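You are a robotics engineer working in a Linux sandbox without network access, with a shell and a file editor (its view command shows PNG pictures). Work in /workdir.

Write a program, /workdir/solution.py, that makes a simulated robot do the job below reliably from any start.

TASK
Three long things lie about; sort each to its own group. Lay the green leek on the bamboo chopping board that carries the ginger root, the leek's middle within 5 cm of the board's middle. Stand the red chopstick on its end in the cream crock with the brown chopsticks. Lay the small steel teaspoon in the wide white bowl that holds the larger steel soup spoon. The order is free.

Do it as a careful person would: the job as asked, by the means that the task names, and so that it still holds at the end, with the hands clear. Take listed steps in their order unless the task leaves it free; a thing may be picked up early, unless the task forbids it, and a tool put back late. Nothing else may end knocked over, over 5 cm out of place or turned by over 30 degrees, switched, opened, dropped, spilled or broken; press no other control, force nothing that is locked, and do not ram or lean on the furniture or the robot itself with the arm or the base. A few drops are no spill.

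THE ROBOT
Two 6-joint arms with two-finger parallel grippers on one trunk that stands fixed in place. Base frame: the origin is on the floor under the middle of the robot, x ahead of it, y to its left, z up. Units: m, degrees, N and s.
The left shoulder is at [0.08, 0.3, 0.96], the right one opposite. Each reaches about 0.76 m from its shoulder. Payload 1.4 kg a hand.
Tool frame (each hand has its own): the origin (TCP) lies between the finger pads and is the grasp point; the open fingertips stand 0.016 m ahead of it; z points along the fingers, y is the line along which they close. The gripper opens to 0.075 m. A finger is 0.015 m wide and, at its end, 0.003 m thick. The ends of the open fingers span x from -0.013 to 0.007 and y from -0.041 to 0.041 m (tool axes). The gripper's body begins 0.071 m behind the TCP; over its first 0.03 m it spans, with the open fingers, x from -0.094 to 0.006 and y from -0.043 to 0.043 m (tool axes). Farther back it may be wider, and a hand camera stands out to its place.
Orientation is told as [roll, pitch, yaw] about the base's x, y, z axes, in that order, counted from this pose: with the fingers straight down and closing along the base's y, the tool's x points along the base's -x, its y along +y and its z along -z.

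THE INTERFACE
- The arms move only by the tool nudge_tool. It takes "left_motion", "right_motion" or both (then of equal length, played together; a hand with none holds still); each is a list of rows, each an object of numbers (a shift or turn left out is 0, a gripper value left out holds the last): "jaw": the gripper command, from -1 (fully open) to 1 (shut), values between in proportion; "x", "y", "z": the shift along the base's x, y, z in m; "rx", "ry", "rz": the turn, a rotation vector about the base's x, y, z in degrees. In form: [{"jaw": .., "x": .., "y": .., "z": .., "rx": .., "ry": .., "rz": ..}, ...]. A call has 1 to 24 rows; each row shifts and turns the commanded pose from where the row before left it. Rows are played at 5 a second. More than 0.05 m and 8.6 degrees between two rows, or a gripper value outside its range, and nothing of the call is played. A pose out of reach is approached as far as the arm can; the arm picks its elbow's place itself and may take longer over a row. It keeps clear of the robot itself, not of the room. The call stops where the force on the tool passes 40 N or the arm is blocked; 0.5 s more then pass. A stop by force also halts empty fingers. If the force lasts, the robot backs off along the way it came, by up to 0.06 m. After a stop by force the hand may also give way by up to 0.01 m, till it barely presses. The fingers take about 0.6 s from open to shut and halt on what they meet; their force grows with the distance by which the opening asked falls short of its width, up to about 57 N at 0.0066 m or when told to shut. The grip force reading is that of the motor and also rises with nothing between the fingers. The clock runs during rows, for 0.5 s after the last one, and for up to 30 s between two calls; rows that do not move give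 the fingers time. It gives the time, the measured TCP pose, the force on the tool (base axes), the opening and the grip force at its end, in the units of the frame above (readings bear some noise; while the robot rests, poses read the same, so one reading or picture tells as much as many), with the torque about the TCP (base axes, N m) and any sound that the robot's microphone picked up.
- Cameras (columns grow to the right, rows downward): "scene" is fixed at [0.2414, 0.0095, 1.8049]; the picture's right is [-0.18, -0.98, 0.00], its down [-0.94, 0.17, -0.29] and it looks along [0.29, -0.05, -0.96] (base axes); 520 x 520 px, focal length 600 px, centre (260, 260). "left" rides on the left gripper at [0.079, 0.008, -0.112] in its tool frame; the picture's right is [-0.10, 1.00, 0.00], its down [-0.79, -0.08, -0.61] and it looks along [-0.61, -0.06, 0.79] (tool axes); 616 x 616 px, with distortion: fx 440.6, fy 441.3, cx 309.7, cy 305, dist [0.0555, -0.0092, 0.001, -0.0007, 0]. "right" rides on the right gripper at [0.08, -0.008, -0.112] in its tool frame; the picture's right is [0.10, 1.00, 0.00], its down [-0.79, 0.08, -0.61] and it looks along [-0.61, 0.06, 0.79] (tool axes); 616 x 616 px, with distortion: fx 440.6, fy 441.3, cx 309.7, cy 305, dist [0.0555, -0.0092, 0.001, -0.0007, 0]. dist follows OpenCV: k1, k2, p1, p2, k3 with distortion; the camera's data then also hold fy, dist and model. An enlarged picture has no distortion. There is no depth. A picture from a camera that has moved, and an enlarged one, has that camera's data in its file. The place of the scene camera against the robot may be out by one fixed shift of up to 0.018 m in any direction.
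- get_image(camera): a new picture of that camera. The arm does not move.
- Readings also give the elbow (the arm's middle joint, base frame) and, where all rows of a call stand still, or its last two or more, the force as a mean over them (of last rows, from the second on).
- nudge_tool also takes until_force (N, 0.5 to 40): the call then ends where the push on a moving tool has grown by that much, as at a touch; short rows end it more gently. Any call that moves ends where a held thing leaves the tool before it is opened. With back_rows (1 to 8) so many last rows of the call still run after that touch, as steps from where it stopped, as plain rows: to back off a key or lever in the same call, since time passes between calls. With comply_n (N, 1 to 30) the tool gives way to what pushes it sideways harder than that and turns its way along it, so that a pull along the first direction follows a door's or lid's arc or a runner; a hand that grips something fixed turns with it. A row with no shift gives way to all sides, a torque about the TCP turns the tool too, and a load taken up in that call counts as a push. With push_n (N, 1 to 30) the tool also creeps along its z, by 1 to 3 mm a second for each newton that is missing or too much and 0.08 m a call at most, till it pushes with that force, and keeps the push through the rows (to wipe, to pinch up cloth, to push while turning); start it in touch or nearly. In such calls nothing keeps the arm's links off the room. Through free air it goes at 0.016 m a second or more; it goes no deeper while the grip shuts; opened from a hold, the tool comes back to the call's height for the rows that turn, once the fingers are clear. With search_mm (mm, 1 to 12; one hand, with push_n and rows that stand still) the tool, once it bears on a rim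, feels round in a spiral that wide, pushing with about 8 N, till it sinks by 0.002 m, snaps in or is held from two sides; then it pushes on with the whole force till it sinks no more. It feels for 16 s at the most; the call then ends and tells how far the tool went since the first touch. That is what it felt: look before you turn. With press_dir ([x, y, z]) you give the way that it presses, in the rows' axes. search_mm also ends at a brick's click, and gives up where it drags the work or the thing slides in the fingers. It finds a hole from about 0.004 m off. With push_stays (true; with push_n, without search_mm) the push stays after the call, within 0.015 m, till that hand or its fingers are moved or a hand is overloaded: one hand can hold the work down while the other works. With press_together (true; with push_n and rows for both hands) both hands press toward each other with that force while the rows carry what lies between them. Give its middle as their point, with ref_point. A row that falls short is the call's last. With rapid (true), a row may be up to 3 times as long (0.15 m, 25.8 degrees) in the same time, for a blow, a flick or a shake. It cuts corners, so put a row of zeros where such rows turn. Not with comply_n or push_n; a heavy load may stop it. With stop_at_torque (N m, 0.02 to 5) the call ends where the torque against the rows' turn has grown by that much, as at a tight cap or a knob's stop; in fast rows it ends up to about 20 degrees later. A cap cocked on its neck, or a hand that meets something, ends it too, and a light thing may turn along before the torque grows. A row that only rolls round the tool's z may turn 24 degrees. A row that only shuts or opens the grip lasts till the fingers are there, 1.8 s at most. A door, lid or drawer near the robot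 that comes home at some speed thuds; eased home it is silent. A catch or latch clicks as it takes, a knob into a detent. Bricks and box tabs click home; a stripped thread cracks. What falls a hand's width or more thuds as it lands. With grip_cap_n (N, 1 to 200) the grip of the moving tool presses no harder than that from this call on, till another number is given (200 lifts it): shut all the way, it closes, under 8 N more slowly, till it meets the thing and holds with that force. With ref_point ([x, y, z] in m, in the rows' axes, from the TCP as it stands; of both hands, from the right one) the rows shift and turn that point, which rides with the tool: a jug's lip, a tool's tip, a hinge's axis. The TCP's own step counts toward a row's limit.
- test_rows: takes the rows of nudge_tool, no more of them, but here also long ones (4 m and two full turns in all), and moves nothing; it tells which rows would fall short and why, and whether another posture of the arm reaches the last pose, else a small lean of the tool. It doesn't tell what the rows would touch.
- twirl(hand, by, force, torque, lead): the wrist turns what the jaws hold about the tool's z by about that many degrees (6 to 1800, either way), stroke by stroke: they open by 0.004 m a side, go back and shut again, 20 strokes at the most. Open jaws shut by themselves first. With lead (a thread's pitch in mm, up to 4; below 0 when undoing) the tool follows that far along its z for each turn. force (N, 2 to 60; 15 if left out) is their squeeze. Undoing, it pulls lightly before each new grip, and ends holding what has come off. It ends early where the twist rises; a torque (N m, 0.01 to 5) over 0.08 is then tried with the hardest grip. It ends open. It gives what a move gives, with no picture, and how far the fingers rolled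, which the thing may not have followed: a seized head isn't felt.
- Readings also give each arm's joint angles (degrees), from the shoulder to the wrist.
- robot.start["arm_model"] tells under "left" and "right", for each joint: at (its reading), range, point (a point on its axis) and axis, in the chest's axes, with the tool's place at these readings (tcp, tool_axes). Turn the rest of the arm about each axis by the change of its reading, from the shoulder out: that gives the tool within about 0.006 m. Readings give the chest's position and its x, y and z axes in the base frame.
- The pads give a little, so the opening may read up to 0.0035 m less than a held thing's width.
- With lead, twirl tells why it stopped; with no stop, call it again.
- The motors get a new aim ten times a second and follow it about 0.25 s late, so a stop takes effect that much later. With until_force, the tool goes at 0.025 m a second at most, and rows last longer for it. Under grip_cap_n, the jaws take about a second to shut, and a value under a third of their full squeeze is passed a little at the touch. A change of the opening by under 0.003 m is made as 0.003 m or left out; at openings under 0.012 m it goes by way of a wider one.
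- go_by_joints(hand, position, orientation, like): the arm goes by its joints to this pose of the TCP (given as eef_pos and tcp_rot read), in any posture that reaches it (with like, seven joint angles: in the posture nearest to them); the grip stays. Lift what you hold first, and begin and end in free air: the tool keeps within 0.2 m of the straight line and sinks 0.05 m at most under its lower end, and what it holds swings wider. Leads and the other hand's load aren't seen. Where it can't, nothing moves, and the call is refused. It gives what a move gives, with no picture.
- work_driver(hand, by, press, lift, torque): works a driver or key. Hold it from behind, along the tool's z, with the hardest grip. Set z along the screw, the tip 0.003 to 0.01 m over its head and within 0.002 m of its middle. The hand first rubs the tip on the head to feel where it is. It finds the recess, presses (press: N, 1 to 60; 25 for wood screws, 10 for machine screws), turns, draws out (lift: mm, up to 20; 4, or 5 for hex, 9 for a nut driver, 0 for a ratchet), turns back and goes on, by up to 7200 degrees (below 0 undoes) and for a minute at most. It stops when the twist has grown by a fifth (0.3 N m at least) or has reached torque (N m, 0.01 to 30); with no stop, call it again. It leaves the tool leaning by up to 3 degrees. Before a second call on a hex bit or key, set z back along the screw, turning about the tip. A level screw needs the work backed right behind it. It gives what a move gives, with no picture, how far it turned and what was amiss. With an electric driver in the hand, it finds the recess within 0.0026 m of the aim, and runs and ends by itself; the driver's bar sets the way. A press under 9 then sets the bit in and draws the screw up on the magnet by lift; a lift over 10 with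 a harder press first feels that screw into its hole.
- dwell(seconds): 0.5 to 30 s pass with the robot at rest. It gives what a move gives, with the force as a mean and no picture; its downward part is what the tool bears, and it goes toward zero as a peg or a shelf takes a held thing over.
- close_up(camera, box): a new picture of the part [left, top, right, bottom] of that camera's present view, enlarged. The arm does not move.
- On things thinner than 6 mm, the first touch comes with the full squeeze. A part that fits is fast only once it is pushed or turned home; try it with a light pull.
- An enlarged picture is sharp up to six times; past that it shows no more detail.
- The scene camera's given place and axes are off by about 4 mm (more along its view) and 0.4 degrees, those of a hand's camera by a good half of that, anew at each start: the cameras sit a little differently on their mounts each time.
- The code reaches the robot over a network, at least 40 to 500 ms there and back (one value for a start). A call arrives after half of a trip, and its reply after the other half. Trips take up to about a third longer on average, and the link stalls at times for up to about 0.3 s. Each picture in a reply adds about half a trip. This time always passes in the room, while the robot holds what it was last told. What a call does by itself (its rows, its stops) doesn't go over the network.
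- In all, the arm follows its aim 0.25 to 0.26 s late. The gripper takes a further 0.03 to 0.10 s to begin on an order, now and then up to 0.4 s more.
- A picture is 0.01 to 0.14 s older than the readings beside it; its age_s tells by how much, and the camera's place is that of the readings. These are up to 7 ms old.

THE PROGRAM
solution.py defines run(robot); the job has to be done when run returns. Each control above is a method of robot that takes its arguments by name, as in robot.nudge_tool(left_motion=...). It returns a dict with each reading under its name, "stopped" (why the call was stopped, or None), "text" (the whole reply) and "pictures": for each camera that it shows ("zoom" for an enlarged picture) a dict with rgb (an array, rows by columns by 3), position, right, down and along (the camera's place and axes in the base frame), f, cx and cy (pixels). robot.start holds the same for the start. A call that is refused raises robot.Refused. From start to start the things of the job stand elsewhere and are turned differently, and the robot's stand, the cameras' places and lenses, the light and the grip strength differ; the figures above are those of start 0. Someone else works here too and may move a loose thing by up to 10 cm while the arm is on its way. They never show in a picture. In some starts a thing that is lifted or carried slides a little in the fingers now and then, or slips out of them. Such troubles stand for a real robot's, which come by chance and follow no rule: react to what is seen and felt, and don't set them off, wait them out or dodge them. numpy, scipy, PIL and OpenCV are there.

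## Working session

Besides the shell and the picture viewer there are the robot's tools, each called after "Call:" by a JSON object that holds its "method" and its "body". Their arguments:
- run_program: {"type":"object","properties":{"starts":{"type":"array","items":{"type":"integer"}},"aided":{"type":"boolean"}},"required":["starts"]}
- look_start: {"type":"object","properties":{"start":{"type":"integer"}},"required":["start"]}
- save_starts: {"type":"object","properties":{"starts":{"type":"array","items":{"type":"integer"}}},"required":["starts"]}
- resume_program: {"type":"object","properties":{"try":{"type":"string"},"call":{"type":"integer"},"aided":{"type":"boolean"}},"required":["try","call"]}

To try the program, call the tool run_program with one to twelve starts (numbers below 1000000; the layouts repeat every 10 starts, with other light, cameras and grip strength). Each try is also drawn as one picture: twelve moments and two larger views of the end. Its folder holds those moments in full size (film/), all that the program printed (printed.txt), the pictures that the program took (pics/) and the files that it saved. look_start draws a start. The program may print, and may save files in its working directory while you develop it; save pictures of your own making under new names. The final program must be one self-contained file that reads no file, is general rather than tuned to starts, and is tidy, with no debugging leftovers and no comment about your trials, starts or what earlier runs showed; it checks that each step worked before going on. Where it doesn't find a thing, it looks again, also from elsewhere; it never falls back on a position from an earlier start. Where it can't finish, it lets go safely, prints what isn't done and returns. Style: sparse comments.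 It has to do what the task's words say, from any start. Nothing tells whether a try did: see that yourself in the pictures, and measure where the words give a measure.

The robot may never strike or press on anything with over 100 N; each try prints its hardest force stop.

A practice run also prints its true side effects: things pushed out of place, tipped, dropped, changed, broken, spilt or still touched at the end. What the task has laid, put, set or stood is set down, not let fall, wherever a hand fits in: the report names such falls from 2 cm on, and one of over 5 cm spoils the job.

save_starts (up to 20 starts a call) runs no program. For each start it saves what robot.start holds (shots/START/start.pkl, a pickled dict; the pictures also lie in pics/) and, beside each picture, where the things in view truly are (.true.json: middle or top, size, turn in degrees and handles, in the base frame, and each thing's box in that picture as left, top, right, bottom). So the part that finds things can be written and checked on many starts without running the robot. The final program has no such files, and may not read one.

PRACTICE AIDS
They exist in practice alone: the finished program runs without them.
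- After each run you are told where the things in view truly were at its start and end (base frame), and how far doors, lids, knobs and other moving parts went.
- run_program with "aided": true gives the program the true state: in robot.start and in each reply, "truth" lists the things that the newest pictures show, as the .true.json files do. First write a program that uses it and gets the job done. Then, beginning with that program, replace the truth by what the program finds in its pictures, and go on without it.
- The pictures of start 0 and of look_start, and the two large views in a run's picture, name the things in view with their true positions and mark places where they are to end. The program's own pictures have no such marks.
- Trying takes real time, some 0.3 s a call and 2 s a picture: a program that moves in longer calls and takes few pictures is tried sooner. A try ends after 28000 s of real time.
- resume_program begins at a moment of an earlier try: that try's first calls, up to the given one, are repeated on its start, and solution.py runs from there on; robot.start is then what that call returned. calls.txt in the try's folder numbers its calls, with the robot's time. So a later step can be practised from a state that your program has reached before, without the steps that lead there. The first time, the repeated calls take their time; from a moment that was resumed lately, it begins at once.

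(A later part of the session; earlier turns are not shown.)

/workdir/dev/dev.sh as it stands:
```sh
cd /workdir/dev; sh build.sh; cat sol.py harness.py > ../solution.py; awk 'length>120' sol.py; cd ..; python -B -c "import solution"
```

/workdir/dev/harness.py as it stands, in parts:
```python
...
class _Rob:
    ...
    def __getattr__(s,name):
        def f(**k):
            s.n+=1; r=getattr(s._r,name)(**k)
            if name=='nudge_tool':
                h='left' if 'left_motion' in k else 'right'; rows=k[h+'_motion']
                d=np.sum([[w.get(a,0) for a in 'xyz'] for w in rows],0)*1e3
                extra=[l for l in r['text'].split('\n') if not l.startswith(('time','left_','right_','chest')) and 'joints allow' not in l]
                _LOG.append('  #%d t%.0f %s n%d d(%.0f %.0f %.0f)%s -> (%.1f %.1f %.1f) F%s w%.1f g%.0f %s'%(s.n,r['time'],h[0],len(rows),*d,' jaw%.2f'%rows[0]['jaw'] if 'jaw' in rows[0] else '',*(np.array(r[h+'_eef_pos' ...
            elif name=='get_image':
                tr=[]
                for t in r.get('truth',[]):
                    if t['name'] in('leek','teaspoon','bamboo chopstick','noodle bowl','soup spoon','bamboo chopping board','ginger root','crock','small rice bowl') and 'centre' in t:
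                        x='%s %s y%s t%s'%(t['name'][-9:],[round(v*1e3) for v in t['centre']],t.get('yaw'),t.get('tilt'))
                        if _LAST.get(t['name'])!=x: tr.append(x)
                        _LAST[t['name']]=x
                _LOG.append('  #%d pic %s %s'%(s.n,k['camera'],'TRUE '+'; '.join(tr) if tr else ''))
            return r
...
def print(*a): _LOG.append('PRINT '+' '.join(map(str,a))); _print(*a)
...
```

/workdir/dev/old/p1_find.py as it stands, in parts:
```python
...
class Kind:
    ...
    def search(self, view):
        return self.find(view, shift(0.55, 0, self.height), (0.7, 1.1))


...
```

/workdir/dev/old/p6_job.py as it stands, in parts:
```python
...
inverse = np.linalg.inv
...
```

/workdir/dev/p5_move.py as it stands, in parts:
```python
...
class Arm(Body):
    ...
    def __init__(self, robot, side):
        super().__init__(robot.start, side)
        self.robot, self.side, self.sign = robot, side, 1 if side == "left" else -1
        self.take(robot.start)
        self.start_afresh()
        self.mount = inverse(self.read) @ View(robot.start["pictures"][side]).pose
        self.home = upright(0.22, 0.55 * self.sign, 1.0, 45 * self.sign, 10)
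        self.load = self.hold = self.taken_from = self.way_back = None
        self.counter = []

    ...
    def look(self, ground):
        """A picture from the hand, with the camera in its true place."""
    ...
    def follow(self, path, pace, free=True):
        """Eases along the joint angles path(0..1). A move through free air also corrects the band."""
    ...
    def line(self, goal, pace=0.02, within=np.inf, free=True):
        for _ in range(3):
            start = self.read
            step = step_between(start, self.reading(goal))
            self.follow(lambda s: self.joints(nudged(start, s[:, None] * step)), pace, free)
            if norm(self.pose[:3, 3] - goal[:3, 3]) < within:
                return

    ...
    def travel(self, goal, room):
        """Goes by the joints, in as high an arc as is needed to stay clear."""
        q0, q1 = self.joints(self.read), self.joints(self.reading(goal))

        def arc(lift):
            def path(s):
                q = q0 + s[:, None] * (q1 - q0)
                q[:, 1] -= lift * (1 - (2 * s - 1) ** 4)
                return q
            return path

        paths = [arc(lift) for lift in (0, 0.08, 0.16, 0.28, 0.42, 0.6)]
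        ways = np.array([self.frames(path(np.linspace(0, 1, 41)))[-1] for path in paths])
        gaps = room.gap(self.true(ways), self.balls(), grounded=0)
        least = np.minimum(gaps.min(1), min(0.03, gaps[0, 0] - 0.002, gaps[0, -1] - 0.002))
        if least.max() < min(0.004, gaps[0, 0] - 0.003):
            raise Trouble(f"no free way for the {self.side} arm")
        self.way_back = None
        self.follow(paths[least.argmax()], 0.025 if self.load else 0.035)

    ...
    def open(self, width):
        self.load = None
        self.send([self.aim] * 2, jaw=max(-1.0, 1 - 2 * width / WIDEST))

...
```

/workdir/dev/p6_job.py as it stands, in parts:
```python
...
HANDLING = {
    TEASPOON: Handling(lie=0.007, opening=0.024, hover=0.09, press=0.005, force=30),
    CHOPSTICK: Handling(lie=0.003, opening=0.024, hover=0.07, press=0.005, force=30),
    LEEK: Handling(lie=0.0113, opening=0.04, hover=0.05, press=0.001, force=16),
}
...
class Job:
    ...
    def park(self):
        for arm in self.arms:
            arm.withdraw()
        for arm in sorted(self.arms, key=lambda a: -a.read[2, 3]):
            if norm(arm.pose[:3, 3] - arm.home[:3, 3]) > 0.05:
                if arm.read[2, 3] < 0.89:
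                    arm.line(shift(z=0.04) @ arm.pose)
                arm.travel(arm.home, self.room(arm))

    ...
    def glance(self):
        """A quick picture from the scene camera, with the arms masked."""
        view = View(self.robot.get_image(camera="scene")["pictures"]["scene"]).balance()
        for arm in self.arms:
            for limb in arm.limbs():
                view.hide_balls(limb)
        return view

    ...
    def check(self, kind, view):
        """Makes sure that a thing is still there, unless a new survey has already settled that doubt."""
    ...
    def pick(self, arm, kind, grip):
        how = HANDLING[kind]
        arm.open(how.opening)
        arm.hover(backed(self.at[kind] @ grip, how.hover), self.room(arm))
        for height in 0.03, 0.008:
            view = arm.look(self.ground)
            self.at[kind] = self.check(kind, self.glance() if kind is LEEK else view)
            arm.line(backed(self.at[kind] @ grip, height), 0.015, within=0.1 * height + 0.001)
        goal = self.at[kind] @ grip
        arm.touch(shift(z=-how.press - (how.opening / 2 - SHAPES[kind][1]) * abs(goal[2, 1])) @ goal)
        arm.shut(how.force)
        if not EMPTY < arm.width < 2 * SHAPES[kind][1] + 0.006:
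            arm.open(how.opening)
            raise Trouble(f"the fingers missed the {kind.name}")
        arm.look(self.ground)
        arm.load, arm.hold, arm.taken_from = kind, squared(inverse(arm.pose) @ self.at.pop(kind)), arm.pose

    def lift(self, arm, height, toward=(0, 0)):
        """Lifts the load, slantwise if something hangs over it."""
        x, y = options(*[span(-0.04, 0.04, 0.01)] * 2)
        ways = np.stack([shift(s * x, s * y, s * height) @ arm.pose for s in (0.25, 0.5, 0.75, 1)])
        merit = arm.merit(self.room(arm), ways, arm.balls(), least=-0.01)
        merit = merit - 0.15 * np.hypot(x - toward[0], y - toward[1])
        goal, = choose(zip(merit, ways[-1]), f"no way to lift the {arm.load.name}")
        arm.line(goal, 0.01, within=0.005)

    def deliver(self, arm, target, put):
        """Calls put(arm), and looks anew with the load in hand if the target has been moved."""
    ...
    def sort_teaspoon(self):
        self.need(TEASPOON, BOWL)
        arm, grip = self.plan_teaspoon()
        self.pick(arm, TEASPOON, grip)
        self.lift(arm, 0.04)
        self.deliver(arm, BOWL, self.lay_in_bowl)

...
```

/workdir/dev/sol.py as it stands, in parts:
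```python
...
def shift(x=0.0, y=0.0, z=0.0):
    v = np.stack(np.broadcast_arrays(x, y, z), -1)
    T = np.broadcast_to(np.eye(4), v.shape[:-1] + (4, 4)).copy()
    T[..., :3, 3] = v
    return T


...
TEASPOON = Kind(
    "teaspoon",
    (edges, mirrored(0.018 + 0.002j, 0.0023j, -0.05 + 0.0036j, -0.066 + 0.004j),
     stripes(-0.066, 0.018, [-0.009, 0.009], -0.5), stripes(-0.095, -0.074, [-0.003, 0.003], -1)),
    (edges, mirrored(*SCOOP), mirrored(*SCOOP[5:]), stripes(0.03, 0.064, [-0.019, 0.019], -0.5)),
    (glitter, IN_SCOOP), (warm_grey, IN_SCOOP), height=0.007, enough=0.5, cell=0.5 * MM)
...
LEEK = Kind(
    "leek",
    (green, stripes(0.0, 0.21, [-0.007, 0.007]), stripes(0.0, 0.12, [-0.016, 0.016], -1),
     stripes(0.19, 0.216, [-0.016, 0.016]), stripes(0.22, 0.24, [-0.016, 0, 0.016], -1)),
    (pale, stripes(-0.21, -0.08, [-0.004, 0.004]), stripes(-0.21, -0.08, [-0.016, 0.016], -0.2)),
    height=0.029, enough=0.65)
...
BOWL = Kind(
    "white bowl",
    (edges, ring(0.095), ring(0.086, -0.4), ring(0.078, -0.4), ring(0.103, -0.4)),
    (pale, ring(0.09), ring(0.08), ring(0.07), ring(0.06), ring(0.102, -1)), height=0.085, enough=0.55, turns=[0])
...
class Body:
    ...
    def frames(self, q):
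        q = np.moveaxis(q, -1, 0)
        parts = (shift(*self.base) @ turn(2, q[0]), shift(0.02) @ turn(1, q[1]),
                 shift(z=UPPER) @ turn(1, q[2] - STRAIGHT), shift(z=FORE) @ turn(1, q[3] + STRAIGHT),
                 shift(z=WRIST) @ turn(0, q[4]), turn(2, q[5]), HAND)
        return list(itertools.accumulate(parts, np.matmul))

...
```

```bash
cd /workdir; grep -v -E "fit (chopping board|white bowl|crock|leek|red chopstick|ginger root|soup spoon) [01]|near .* d\(-?0.0 -?0.0 0.0\)" runs/008_start0/log.txt | cut -c1-170
```

```text
survey 
  #1 t2 l n7 d(1 -0 46) -> (397.1 297.6 924.3) F[0, -1, -3] w75.0 g0  miss(0.4 0.2 -0.7)
  #2 t6 l n15 d(-180 250 71) -> (218.8 548.6 999.2) F[3, 1, -1] w75.0 g0  miss(-1.2 -1.4 -0.8)
  #3 t8 r n7 d(1 0 45) -> (305.8 -298.0 924.0) F[0, 0, -2] w75.0 g0  miss(-0.6 0.1 -0.5)
  #4 t11 r n13 d(-87 -253 70) -> (219.9 -550.5 996.0) F[0, 2, -2] w75.0 g0  miss(-0.1 -0.5 -4.0)
  #5 pic scene TRUE leek [611, 136, 829] y-90.0 t0; ing board [504, 195, 809] y-90.0 t0; chopstick [545, -10, 803] y0.0 t0; teaspoon [475, -69, 807] y-155.0 t0; odle bowl
    fit teaspoon 0.72 (477.3 -78.0 807.0) h-153.6 p0.0 r0
    in_bowl False
  #15 t26 l n16 d(103 -249 10) -> (321.0 300.1 1011.8) F[2, 0, 1] w75.0 g0  miss(1.0 0.1 1.8)
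  #16 pic left TRUE rice bowl [677, 251, 828] y-110.0 t0
    look left fixes1 (316.4 296.5 1015.0) h-23 t16 l2
  #17 t31 l n11 d(39 -195 -10) -> (358.5 106.1 1002.9) F[-4, 3, -2] w75.0 g0  miss(-1.1 2.0 -2.9)
  #18 pic left TRUE chopstick [734, -3, 928] y69.0 t78; chopstick [752, -17, 928] y35.0 t78; chopstick [733, -77, 928] y-70.0 t78; chopstick [759, -40, 928] y0.0 t78; cho
    look left fixes2 (355.7 97.8 1005.5) h-15 t14 l1
  #19 t37 l n20 d(-131 446 -3) -> (230.2 551.3 998.3) F[3, 1, -1] w75.0 g0  miss(1.4 0.7 1.1)
  #20 t40 r n16 d(99 253 14) -> (320.4 -298.8 1011.7) F[2, -1, 1] w75.0 g0  miss(0.4 1.2 1.7)
  #21 pic right TRUE chopstick [545, -10, 803] y0.0 t0
    look right fixes1 (314.3 -311.6 1016.1) h23 t16 l1
  #22 t45 r n12 d(45 212 -8) -> (363.2 -87.9 1006.0) F[-4, -3, -2] w75.0 g0  miss(-0.0 -1.9 1.4)
  #23 pic right TRUE chopstick [733, -77, 928] y-70.0 t78; chopstick [734, -3, 928] y69.0 t78; chopstick [752, -63, 928] y-36.0 t78; chopstick [752, -17, 928] y35.0 t78; 
    look right fixes2 (357.5 -99.2 1008.5) h15 t15 l-0
  #24 t51 r n21 d(-137 -447 -7) -> (228.6 -533.3 998.5) F[3, -1, 1] w75.0 g0  miss(1.2 0.8 1.9)
sort_teaspoon 
pick right teaspoon
  #25 t54 r n3 d(0 0 0) jaw0.36 -> (227.5 -532.1 997.0) F[2, -2, 1] w23.7 g0 
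  #26 t58 r n17 d(224 151 7) -> (448.7 -382.9 1006.1) F[-4, 0, -2] w23.7 g0 
  #27 t62 r n17 d(29 334 -98) -> (482.8 -49.3 912.8) F[2, 0, 2] w23.7 g0  miss(3.1 -0.4 3.9)
  #28 pic right TRUE chopstick [545, -10, 803] y0.0 t0; chopstick [733, -77, 928] y-70.0 t78; chopstick [734, -3, 928] y69.0 t78; chopstick [752, -63, 928] y-36.0 t78; ch
    look right fixes3 (479.5 -62.5 913.1) h28 t12 l-9
    fit teaspoon near 0.73 d(-4.4 0.1 0.0) h-0.6 p0.0 r0
  #29 t66 r n9 d(6 -11 -64) -> (485.0 -57.8 844.8) F[0, 0, 1] w23.7 g0 
  #30 t68 r n5 d(-2 9 3) -> (484.6 -52.9 849.3) F[-9, -6, -1] w23.7 g0  miss(-1.8 2.0 0.1)
  #31 pic right TRUE chopstick [545, -10, 803] y0.0 t0; chopstick [733, -77, 928] y-70.0 t78; chopstick [734, -3, 928] y69.0 t78; chopstick [752, -63, 928] y-36.0 t78; ch
    look right fixes4 (481.8 -66.7 849.4) h28 t12 l-9
    fit teaspoon near 0.78 d(1.5 -0.2 0.0) h-0.5 p0.0 r0
  #32 t71 r n6 d(4 -9 -22) -> (488.4 -56.8 831.9) F[0, 1, 2] w23.7 g0 
  #33 t72 r n5 d(-5 4 -4) -> (483.1 -56.5 824.7) F[-5, -3, 0] w23.7 g0 
  #34 t74 r n5 d(7 -3 11) -> (487.8 -57.1 827.8) F[3, 2, -1] w23.7 g0  miss(1.7 0.1 0.5)
  #35 t76 r n7 d(-3 -3 -23) -> (488.4 -57.7 821.1) F[-1, 1, 4] w23.7 g0  miss(1.7 0.6 8.1)
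  #36 t78 r n4 d(0 0 0) jaw1.00 -> (488.6 -56.4 819.7) F[2, 2, 4] w6.3 g30 
  #37 pic right TRUE chopstick [545, -10, 803] y0.0 t0; teaspoon [474, -66, 807] y-154.0 t17; chopstick [733, -77, 928] y-70.0 t78; chopstick [734, -3, 928] y69.0 t78; ch
    look right fixes5 (484.6 -68.4 819.6) h27 t13 l-9
    hold (-10.6 0.0 -11.2) h180.0 p-12.8 r0
lift right 
  #38 t82 r n8 d(2 7 55) -> (486.4 -56.9 851.1) F[0, 0, -2] w6.3 g30 
  #39 t83 r n5 d(2 -1 7) -> (489.4 -56.2 861.2) F[5, 4, 1] w6.3 g30  miss(1.1 -0.1 1.8)
lay_in_bowl right
  #40 t89 r n21 d(-17 -48 260) -> (475.0 -101.6 1121.1) F[3, 2, 0] w6.3 g30 
  #41 t94 r n21 d(-18 -40 43) -> (457.3 -142.9 1166.6) F[2, 2, 4] w6.3 g30 
  #42 t98 r n21 d(-7 -29 11) -> (451.9 -171.1 1179.5) F[3, 2, 4] w6.3 g30 
  #43 t103 r n21 d(12 -19 -25) -> (460.2 -192.3 1158.2) F[-3, 0, -4] w6.3 g30 
  #44 t108 r n21 d(46 -14 -202) -> (506.9 -205.9 960.4) F[-4, 0, 0] w6.3 g29  miss(0.0 -1.0 3.4)
  #45 pic right TRUE chopstick [545, -10, 803] y0.0 t0; teaspoon [503, -218, 944] y-99.0 t23; chopstick [733, -77, 928] y-70.0 t78; chopstick [752, -63, 928] y-36.0 t78; 
    look right fixes6 (505.9 -222.6 963.9) h80 t28 l-0 load (505.2 -226.5 949.0) h-99.8 p15.6 r0
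    fit white bowl near 0.90 d(0.7 2.5 0.0) h0.0 p0.0 r0
set_down right
  #46 t112 r n9 d(-3 5 -70) -> (506.4 -201.8 891.9) F[0, -1, 2] w6.3 g30 
  #47 t113 r n5 d(1 -3 6) -> (506.2 -202.3 890.8) F[6, 0, 2] w6.3 g30 
  #48 t115 r n5 d(-1 1 -1) -> (503.8 -201.5 887.7) F[6, 1, 1] w6.3 g30  miss(-0.8 1.0 -1.8)
  #49 t117 r n6 d(-1 -2 -19) -> (504.4 -200.7 880.4) F[2, 0, 2] w6.3 g29  miss(-0.2 1.8 2.7)
  #50 t118 r n3 d(0 0 0) jaw0.41 -> (503.1 -201.7 878.1) F[-1, 0, 2] w22.2 g0 
    released at (501.8 -221.8 865.2) h-99.9 p16.3 r-0
survey 
  #51 t120 r n8 d(3 1 80) -> (505.2 -203.2 954.0) F[-5, 0, -2] w22.2 g0  miss(0.4 -0.8 -2.4)
  #52 t124 r n15 d(-102 -232 33) -> (404.9 -436.4 982.0) F[5, -2, 1] w22.2 g0 
  #53 t127 r n15 d(-180 -101 12) -> (226.2 -537.4 995.0) F[3, -3, 0] w22.2 g0  miss(1.0 1.6 -0.6)
  #54 pic scene TRUE chopstick [545, -10, 803] y0.0 t0; teaspoon [481, -194, 847] y-109.0 t37
    in_bowl True
sort_chopstick 
draw_chopstick 
pick right red chopstick
  #64 t140 r n3 d(0 0 0) jaw0.36 -> (225.8 -537.2 994.9) F[3, -2, 1] w22.2 g0 
  #65 t144 r n18 d(257 145 -6) -> (476.6 -392.5 991.2) F[-4, 0, -2] w22.2 g0 
  #66 t148 r n18 d(62 366 -105) -> (540.5 -28.1 890.7) F[-6, -4, 0] w22.2 g0  miss(-0.8 -4.4 1.2)
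  #67 pic right TRUE chopstick [734, -3, 928] y69.0 t78; chopstick [733, -77, 928] y-70.0 t78; chopstick [752, -17, 928] y35.0 t78; chopstick [752, -63, 928] y-36.0 t78; 
    look right fixes7 (537.7 -40.1 890.8) h-5 t23 l10
    fit red chopstick near 0.68 d(-7.9 0.0 0.0) h0.0 p0.0 r0
  #68 t151 r n7 d(-8 11 -41) -> (535.4 -15.3 851.3) F[0, 1, 1] w22.2 g0  miss(1.8 0.7 1.0)
  #69 pic right TRUE chopstick [545, -10, 803] y0.0 t0; chopstick [734, -3, 928] y69.0 t78; chopstick [733, -77, 928] y-70.0 t78; chopstick [752, -17, 928] y35.0 t78; cho
    look right fixes8 (532.9 -27.6 850.8) h-4 t24 l11
    fit red chopstick near 0.75 d(-7.0 0.9 0.0) h0.0 p0.0 r0
  #70 t154 r n6 d(-9 5 -22) -> (527.7 -10.8 830.0) F[-1, -1, 0] w22.2 g0 
  #71 t156 r n5 d(-1 0 -1) -> (527.2 -10.4 828.6) F[1, -1, 1] w22.2 g0  miss(0.8 -0.5 -0.1)
  #72 t158 r n7 d(-1 2 -14) -> (526.4 -8.5 821.0) F[3, 0, 4] w22.2 g0  miss(-0.1 0.0 6.8)
  #73 t161 r n4 d(0 0 0) jaw1.00 -> (527.5 -8.4 819.9) F[1, 0, 4] w5.4 g30 
  #74 pic right TRUE chopstick [545, -11, 803] y0.0 t10; chopstick [734, -3, 928] y69.0 t78; chopstick [733, -77, 928] y-70.0 t78; chopstick [752, -17, 928] y35.0 t78; ch
    look right fixes9 (525.2 -21.6 819.5) h-4 t24 l11
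    hold (-1.7 0.0 -17.8) h0.0 p24.7 r0
  #75 t163 r n5 d(4 2 20) -> (527.7 -8.1 821.2) F[4, 1, -2] w5.4 g29  miss(0.3 0.4 -2.2)
  #76 t167 r n17 d(-145 -3 -2) -> (381.2 -9.8 821.0) F[3, 3, -1] w5.4 g30  miss(-1.7 0.3 -1.8)
  #77 t169 r n5 d(-1 -4 -15) -> (382.3 -11.0 819.9) F[1, 1, 4] w5.4 g30  miss(-0.6 -0.9 4.1)
  #78 t171 r n3 d(0 0 0) jaw0.36 -> (383.4 -6.5 821.5) F[0, 0, 0] w24.3 g0 
survey 
  #79 t173 r n8 d(3 -11 81) -> (380.7 -23.4 882.3) F[0, 1, -3] w24.3 g0  miss(-2.6 -0.6 -6.7)
  #80 t175 r n6 d(-1 -1 38) -> (380.6 -24.2 921.5) F[-1, 1, -2] w24.3 g0  miss(-0.3 -0.5 -0.4)
  #81 t178 r n15 d(31 -320 35) -> (413.0 -343.3 960.4) F[1, 1, -1] w24.3 g0 
  #82 t182 r n15 d(-189 -194 37) -> (225.0 -539.3 998.4) F[0, -1, -1] w24.3 g0  miss(0.5 -1.0 3.3)
  #83 pic scene TRUE chopstick [398, -11, 803] y0.0 t0
    in_bowl True
sort_chopstick 
post_watcher left
  #93 t192 l n3 d(0 0 0) jaw-1.00 -> (228.8 550.4 998.8) F[1, 0, 0] w75.0 g0 
  #94 t197 l n22 d(313 -375 35) -> (539.2 177.5 1036.5) F[-5, 2, -3] w75.0 g0  miss(0.7 -1.3 0.2)
  #95 pic left TRUE chopstick [734, -3, 928] y69.0 t78; chopstick [752, -17, 928] y35.0 t78; chopstick [759, -40, 928] y0.0 t78; chopstick [733, -77, 928] y-70.0 t78; cho
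    look left fixes3 (537.0 173.6 1039.9) h-50 t40 l-0
pick right red chopstick
  #96 t199 r n3 d(0 0 0) jaw0.36 -> (224.8 -539.7 999.0) F[0, 0, -1] w24.3 g0 
  #97 t203 r n17 d(238 169 -6) -> (459.8 -369.5 998.3) F[-4, 0, -2] w24.3 g0 
  #98 t207 r n17 d(15 351 -111) -> (476.7 -20.8 890.6) F[-1, -1, 1] w24.3 g0  miss(-2.9 -0.4 3.8)
  #99 pic right TRUE chopstick [398, -11, 803] y0.0 t0; chopstick [734, -3, 928] y69.0 t78; chopstick [733, -77, 928] y-70.0 t78; chopstick [752, -17, 928] y35.0 t78; cho
    look right fixes10 (474.5 -32.7 892.6) h-1 t8 l8
    fit red chopstick near 0.85 d(1.0 0.0 0.0) h0.0 p0.0 r0
  #100 t210 r n7 d(3 5 -43) -> (482.1 -13.6 849.4) F[2, 0, 2] w24.3 g0  miss(2.0 0.7 1.9)
  #101 pic right TRUE chopstick [398, -11, 803] y0.0 t0; chopstick [734, -3, 928] y69.0 t78; chopstick [733, -77, 928] y-70.0 t78; chopstick [752, -17, 928] y35.0 t78; ch
    look right fixes11 (480.1 -25.9 850.7) h-1 t8 l8
  #102 t213 r n6 d(-3 4 -23) -> (479.1 -11.0 824.4) F[0, -1, 1] w24.3 g0  miss(-0.9 -0.1 -1.0)
  #103 t215 r n7 d(1 -0 -13) -> (480.4 -10.3 819.2) F[-1, -1, 5] w24.3 g0  miss(0.3 -0.5 7.9)
  #104 t217 r n4 d(0 0 0) jaw1.00 -> (480.9 -10.5 818.1) F[6, 2, 5] w3.6 g30 
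  #105 pic right TRUE chopstick [399, -14, 804] y0.0 t3; chopstick [734, -3, 928] y69.0 t78; chopstick [733, -77, 928] y-70.0 t78; chopstick [752, -17, 928] y35.0 t78; ch
    look right fixes12 (479.4 -23.7 819.4) h-1 t8 l8
    hold (-80.9 0.0 -4.8) h0.0 p8.5 r0
lift right 
  #106 t220 r n8 d(7 -1 57) -> (482.8 -12.2 851.3) F[0, 0, -1] w3.6 g30 
  #107 t222 r n5 d(-3 3 4) -> (481.6 -10.4 857.5) F[4, 1, -1] w3.6 g30  miss(0.2 0.8 -0.5)
stand_in_crock right
post_watcher left
  #108 pic left TRUE chopstick [399, -13, 843] y0.0 t4; chopstick [734, -3, 928] y69.0 t78; chopstick [733, -77, 928] y-70.0 t78; chopstick [752, -17, 928] y35.0 t78; cho
    look left fixes4 (538.0 172.5 1040.3) h-50 t40 l0
    fit crock near 0.37 d(-0.6 2.8 0.0) h0.0 p0.0 r0
  #109 t228 r n20 d(116 -11 200) -> (598.6 -15.7 1056.7) F[4, 2, 0] w3.6 g30 
  #110 t232 r n20 d(5 -68 83) -> (601.4 -85.0 1155.4) F[0, 0, 2] w3.6 g30  miss(-1.0 -2.3 -2.8)
  #111 pic left TRUE chopstick [622, -76, 1072] y-157.0 t96; chopstick [733, -77, 928] y-70.0 t78; chopstick [752, -63, 928] y-36.0 t78; chopstick [734, -3, 928] y69.0 t7
    look left fixes5 (538.2 172.2 1040.4) h-50 t40 l0
    fit crock near 0.36 d(-0.9 2.5 0.0) h0.0 p0.0 r0
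    fit chopstick's end 0.99 d(-3.0 3.0 0.0) h0.0 p0.0 r-0
  #112 t236 r n9 d(68 28 12) -> (668.2 -58.1 1164.6) F[-6, -2, -2] w3.6 g30  miss(-0.6 -1.0 2.4)
  #113 pic left TRUE chopstick [691, -49, 1081] y-161.0 t97; chopstick [733, -77, 928] y-70.0 t78; chopstick [752, -63, 928] y-36.0 t78; chopstick [734, -3, 928] y69.0 t7
    look left fixes6 (538.2 172.1 1040.4) h-50 t40 l0
    fit crock near 0.34 d(0.1 2.5 0.0) h0.0 p0.0 r0
    fit chopstick's end 0.95 d(0.0 -1.6 0.0) h1.4 p0.0 r0
  #114 t239 r n5 d(2 7 -1) -> (670.3 -54.4 1164.1) F[-5, -2, -1] w3.6 g30  miss(-1.4 1.6 1.1)
set_down right
  #115 t242 r n13 d(0 -6 -140) -> (672.3 -56.8 1028.3) F[1, 1, 3] w3.6 g30 
  #116 t244 r n5 d(0 5 9) -> (672.5 -55.0 1029.6) F[-4, -2, 2] w3.6 g30  miss(0.5 0.1 -1.8)
  #117 t246 r n6 d(-2 -1 -17) -> (671.3 -54.2 1020.1) F[1, 0, 3] w3.6 g30  miss(-0.7 0.9 0.6)
  #118 t247 r n3 d(0 0 0) jaw0.48 -> (671.5 -54.5 1019.6) F[0, -1, 1] w19.5 g0 
    released at (694.9 -58.2 934.0) h-160.1 p-81.9 r-179
  #119 t250 r n12 d(-1 -4 167) -> (674.1 -56.6 1164.9) F[1, 0, -3] w19.5 g0  miss(2.5 -0.6 1.9)
  #120 t252 r n8 d(-72 -25 -13) -> (602.3 -81.5 1160.4) F[5, 0, 0] w19.5 g0  miss(0.0 1.3 2.2)
  #121 pic left TRUE chopstick [681, -49, 928] y-170.0 t102; chopstick [733, -77, 928] y-70.0 t78; chopstick [752, -63, 928] y-36.0 t78; chopstick [734, -3, 928] y69.0 t7
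    look left fixes7 (538.4 171.8 1040.3) h-50 t40 l0
    fit chopstick's end 0.86 d(-31.9 -61.1 0.0) h12.0 p0.0 r0
survey 
  #122 t258 r n17 d(-55 -362 -132) -> (545.0 -442.9 1026.4) F[1, 0, -2] w19.5 g0 
  #123 t262 r n17 d(-318 -97 -35) -> (225.4 -540.6 996.0) F[1, 1, -2] w19.5 g0  miss(2.5 -1.8 0.9)
  #124 t267 l n22 d(-316 375 -37) -> (227.5 549.6 996.8) F[2, 2, 2] w75.0 g0  miss(-1.2 -1.0 0.1)
  #125 pic scene TRUE chopstick [681, -49, 928] y-170.0 t102
    in_bowl True
sort_leek 
pick left leek
  #135 t277 l n3 d(0 0 0) jaw-0.07 -> (227.0 549.6 996.7) F[1, 2, 1] w39.9 g0 
  #136 t281 l n14 d(246 -125 -43) -> (468.3 423.9 956.4) F[-6, -2, -2] w39.9 g0 
  #137 t284 l n14 d(121 -292 -72) -> (590.8 131.8 886.4) F[-7, 4, -1] w39.9 g0  miss(1.1 -2.8 1.0)
  #138 pic left TRUE chopstick [734, -3, 928] y69.0 t78; chopstick [752, -17, 928] y35.0 t78; chopstick [759, -40, 928] y0.0 t78; chopstick [752, -63, 928] y-36.0 t78
    look left fixes8 (595.1 123.7 890.1) h90 t-0 l-15
  #139 pic scene TRUE chopstick [681, -49, 928] y-170.0 t102; chopstick [734, -3, 928] y69.0 t78; chopstick [752, -17, 928] y35.0 t78; chopstick [759, -40, 928] y0.0 t78;
    fit leek near 0.20 FAIL d(3.0 -0.3 0.0) h-0.2 p0.0 r0
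PRINT the leek is not where it was
survey 
  #140 t288 l n5 d(-1 9 6) -> (589.5 137.3 881.4) F[7, -3, 0] w39.9 g0  miss(0.6 0.6 -4.0)
  #141 t290 l n6 d(-1 -0 30) -> (589.6 138.1 921.7) F[-13, 1, -4] w39.9 g0  miss(-0.2 0.9 0.8)
  #142 t293 l n14 d(-123 286 63) -> (470.0 425.8 976.8) F[5, 1, 2] w39.9 g0 
  #143 t296 l n14 d(-241 123 18) -> (227.2 550.6 996.7) F[4, 3, 1] w39.9 g0  miss(-0.2 -0.4 -0.1)
  #144 pic scene TRUE chopstick [681, -49, 928] y-170.0 t102
    in_bowl True
sort_leek 
pick left leek
  #154 t307 l n3 d(0 0 0) jaw-0.07 -> (226.8 550.5 996.6) F[2, 2, 2] w39.9 g0 
  #155 t310 l n14 d(243 -124 -45) -> (466.1 426.0 956.8) F[-6, -2, -2] w39.9 g0 
  #156 t314 l n14 d(122 -290 -73) -> (592.0 136.5 887.2) F[1, 0, 1] w39.9 g0  miss(3.0 -0.2 2.0)
  #157 pic left TRUE chopstick [734, -3, 928] y69.0 t78; chopstick [752, -17, 928] y35.0 t78; chopstick [759, -40, 928] y0.0 t78; chopstick [752, -63, 928] y-36.0 t78
    look left fixes9 (596.2 128.4 890.8) h91 t-0 l-15
  #158 pic scene TRUE chopstick [681, -49, 928] y-170.0 t102; chopstick [734, -3, 928] y69.0 t78; chopstick [752, -17, 928] y35.0 t78; chopstick [759, -40, 928] y0.0 t78;
  #159 t318 l n6 d(2 4 -22) -> (592.9 138.2 864.6) F[-6, 1, 0] w39.9 g0  miss(-1.1 1.6 -0.9)
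  #160 pic left TRUE chopstick [681, -49, 928] y-170.0 t102; chopstick [734, -3, 928] y69.0 t78; chopstick [752, -17, 928] y35.0 t78; chopstick [759, -40, 928] y0.0 t78; 
    look left fixes10 (596.7 128.6 868.4) h91 t0 l-15
  #161 pic scene TRUE chopstick [681, -49, 928] y-170.0 t102; chopstick [734, -3, 928] y69.0 t78; chopstick [752, -17, 928] y35.0 t78; chopstick [759, -40, 928] y0.0 t78;
  #162 t321 l n6 d(7 -0 -21) -> (598.3 138.0 844.0) F[-6, 1, 1] w39.9 g0 
  #163 t323 l n5 d(2 -0 -0) -> (600.3 137.3 841.7) F[-2, 0, 0] w39.9 g0 
  #164 t324 l n5 d(-3 3 0) -> (598.9 140.0 840.8) F[-3, 0, 0] w39.9 g0  miss(-1.4 1.6 -2.7)
  #165 t326 l n6 d(6 -5 -8) -> (604.9 136.5 838.2) F[-8, 1, 1] w39.9 g0  miss(2.5 -2.0 6.0)
  #166 t329 l n4 d(0 0 0) jaw1.00 -> (605.9 136.6 837.4) F[-7, 2, 0] w21.6 g14 
  #167 pic left TRUE leek [615, 136, 829] y-90.0 t0; chopstick [681, -49, 928] y-170.0 t102; chopstick [734, -3, 928] y69.0 t78; chopstick [752, -17, 928] y35.0 t78; chop
    look left fixes11 (610.3 127.8 840.8) h91 t-0 l-16
    hold (1.3 0.0 -10.6) h180.0 p0.1 r0
lift left 
  #168 t332 l n8 d(-15 10 45) -> (582.6 147.7 859.9) F[5, -2, -2] w21.6 g14 
  #169 t334 l n5 d(2 -1 5) -> (583.3 147.8 861.5) F[0, -1, -3] w21.6 g15 
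  #170 t336 l n5 d(2 -3 4) -> (586.3 145.2 867.1) F[5, -1, -2] w21.6 g14  miss(-0.6 -1.1 0.5)
lay_on_board left
  #171 t340 l n16 d(-96 52 -17) -> (496.4 196.7 868.8) F[-2, 0, 0] w21.6 g14  miss(-2.3 1.0 0.6)
  #172 pic scene TRUE leek [502, 196, 857] y-91.0 t16; chopstick [681, -49, 928] y-170.0 t102; chopstick [734, -3, 928] y69.0 t78; chopstick [752, -17, 928] y35.0 t78; ch
    load (498.9 191.1 859.9) h-89.6 p0.5 r-0
    fit chopping board near 0.92 d(-1.0 -3.0 0.0) h0.0 p0.0 r0
set_down left
  #173 t342 l n6 d(8 -1 -18) -> (503.0 195.5 849.8) F[-1, 0, -1] w21.6 g14 
  #174 t344 l n5 d(-5 0 12) -> (497.0 195.8 850.4) F[4, -1, -2] w21.6 g14  miss(-1.6 0.1 -0.0)
  #175 t346 l n7 d(1 -0 -26) -> (501.2 195.3 840.6) F[2, 0, 3] w21.6 g14  miss(2.7 -0.4 4.2)
  #176 t347 l n3 d(0 0 0) jaw-0.00 -> (501.4 194.0 840.7) F[2, 0, 2] w37.8 g0 
    released at (504.2 188.1 831.6) h-89.8 p-0.6 r1
survey 
  #177 t349 l n7 d(-1 1 65) -> (498.7 194.1 892.8) F[0, -1, -2] w37.8 g0  miss(-0.2 -1.6 4.9)
  #178 t353 l n19 d(-272 356 102) -> (230.4 553.4 1001.8) F[4, 4, 2] w37.8 g0  miss(3.2 1.7 5.1)
  #179 pic scene TRUE leek [504, 194, 829] y-91.0 t0; chopstick [681, -49, 928] y-170.0 t102
    in_bowl True
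```

View /workdir/runs/008_start0/film.png

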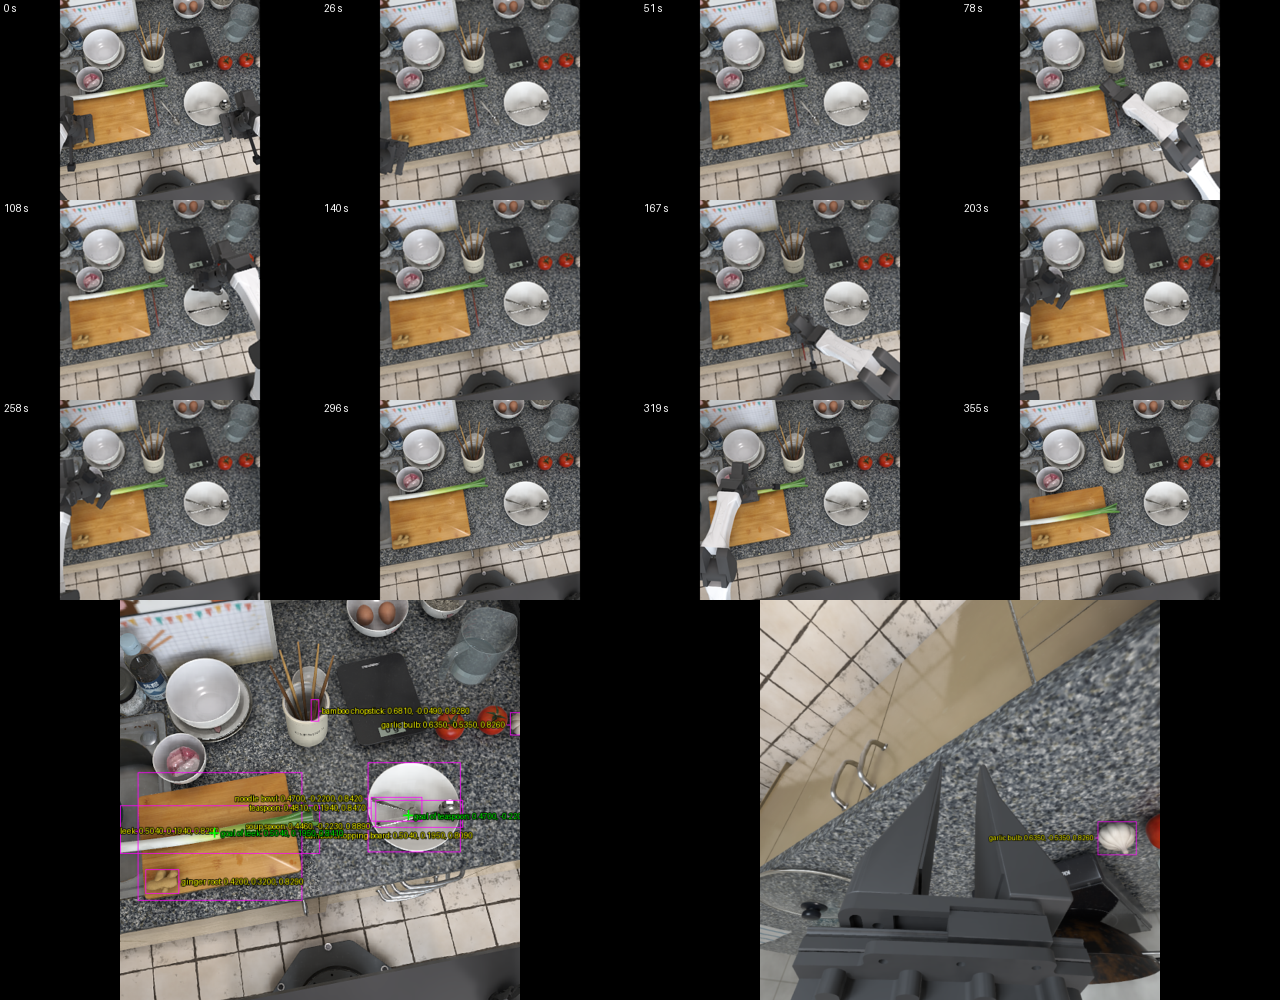

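```bash
cd /workdir/dev; python - <<'E'
def sub(f,a,b,n=1):
    s=open(f).read(); assert a in s,(f,a); open(f,'w').write(s.replace(a,b,n))
sub('p6_job.py','''            view = arm.look(self.ground)
            self.at[kind] = self.check(kind, self.glance() if kind is LEEK else view)
''','''            # The hand seldom sees both ends, so it only corrects the place across the thing.
            seen = self.check(kind, arm.look(self.ground))
            self.at[kind] = seen @ shift((inverse(seen) @ self.at[kind])[0, 3])
''')
sub('p6_job.py','''                if arm.read[2, 3] < 0.89:
                    arm.line(shift(z=0.04) @ arm.pose)
''','')
sub('p6_job.py','self.lift(arm, 0.04)\n        self.deliver(arm, BOWL','self.lift(arm, HANDLING[TEASPOON].hover)\n        self.deliver(arm, BOWL')
sub('p6_job.py','for s in (0.25, 0.5, 0.75, 1)])','for s in np.linspace(0.2, 1, 5)])')
sub('p6_job.py','arm.line(goal, 0.01, within=0.005)','arm.line(goal, 0.012, within=0.008)')
sub('p5_move.py','''        self.load = self.hold = self.taken_from = self.way_back = None
''','''        self.way_back = shift(z=0.05) @ self.read
        self.load = self.hold = self.taken_from = None
''')
sub('p5_move.py','''        paths = [arc(lift) for lift in (0, 0.08, 0.16, 0.28, 0.42, 0.6)]
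        ways = np.array([self.frames(path(np.linspace(0, 1, 41)))[-1] for path in paths])
''','''        lifts = np.array([0, 0.06, 0.12, 0.2, 0.3, 0.42, 0.6])
        ways = np.array([self.frames(arc(lift)(np.linspace(0, 1, 41)))[-1] for lift in lifts])
''')
sub('p5_move.py','self.follow(paths[least.argmax()],','self.follow(arc(lifts[np.argmax(least - 0.03 * lifts)]),')
sub('harness.py',"and 'centre' in t:","and 'centre' in t and t.get('tilt')!=78:")
E
cat > summ.py <<'E'
import sys,glob,re
for d in sorted(glob.glob(f'/workdir/runs/{sys.argv[1]}_start*'),key=lambda p:int(p.split('start')[-1])):
    try: L=open(d+'/log.txt').read().split('\n')
    except FileNotFoundError: print(d,'no log'); continue
    out=[]; rel=None
    for k,l in enumerate(L):
        if l.startswith('PRINT') or '!!' in l or 'Traceback' in l or 'Error' in l: out.append('%d:%s'%(k+1,l.strip()[:230]))
        elif 'FAIL' in l and not re.search(r'fit red chopstick 0\.[0-3]',l): out.append('%d:%s'%(k+1,l.strip()[:70]))
    rel=[re.search(r'\(.* (\S+)\) h\S+ p(\S+)',l).groups() for l in L if 'released' in l]
    w=[re.search(r' w(\S+) g',l).group(1) for l in L if 'jaw1.00' in l]
    ends=[re.search(r"end (\S+) d\((\S+) (\S+) \S+ h(\S+)",l).groups() for l in L if "chopstick's end" in l and 'FAIL' not in l][:1]
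    print(d.split('/')[-1],'rel',' '.join('/'.join(r) for r in rel),'w',*w,'end',*(ends[0] if ends else ''))
    for o in out: print('    ',o)
E
cat > lg.sh <<'E'
grep -n -v -E "fit (chopping board|white bowl|crock|leek|red chopstick|ginger root|soup spoon) (1|0\.[3-9])... \(|near .* d\(-?0.[0-4] -?0.[0-4] 0.0\)|in_bowl" /workdir/runs/$1/log.txt | awk -F: -v a=$2 -v b=$3 '$1>=a && $1<=b' | cut -d: -f2- | cut -c1-220
E
sh dev.sh; python summ.py 008
```

```text
008_start0 rel 865.2/16.3 934.0/-81.9 831.6/-0.6 w 6.3 5.4 3.6 21.6 end 0.99 -3.0 3.0 0.0
     204:fit leek near 0.20 FAIL d(3.0 -0.3 0.0) h-0.2 p0.0 r0
     205:PRINT the leek is not where it was
     229:fit leek near 0.21 FAIL d(-0.0 0.0 0.0) h-0.0 p0.0 r0
     234:fit leek near 0.21 FAIL d(-0.0 0.0 0.0) h-0.0 p0.0 r0
008_start4 rel 865.0/0.1 933.4/-81.8 827.8/-0.8 w 5.8 5.3 3.6 22.1 end 0.97 4.0 1.0 -1.0
     192:fit leek near 0.29 FAIL d(1.0 -0.9 0.0) h-0.1 p0.0 r0
     193:PRINT the leek is not where it was
     215:fit leek near 0.29 FAIL d(0.0 0.0 0.0) h-0.3 p0.0 r0
     220:fit leek near 0.28 FAIL d(0.9 -0.0 0.0) h-0.3 p0.0 r0
008_start7 rel 862.6/16.0 932.6/-81.9 829.9/-0.5 w 1.8 5.4 3.2 22.0 end 0.96 -5.0 2.1 -1.0
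     204:fit leek near 0.32 FAIL d(1.1 -0.6 0.0) h-1.0 p0.0 r0
     205:PRINT the leek is not where it was
     229:fit leek near 0.32 FAIL d(0.0 -0.0 0.0) h-1.2 p0.0 r0
     234:fit leek near 0.31 FAIL d(0.9 -1.0 0.0) h-0.9 p0.0 r0
```

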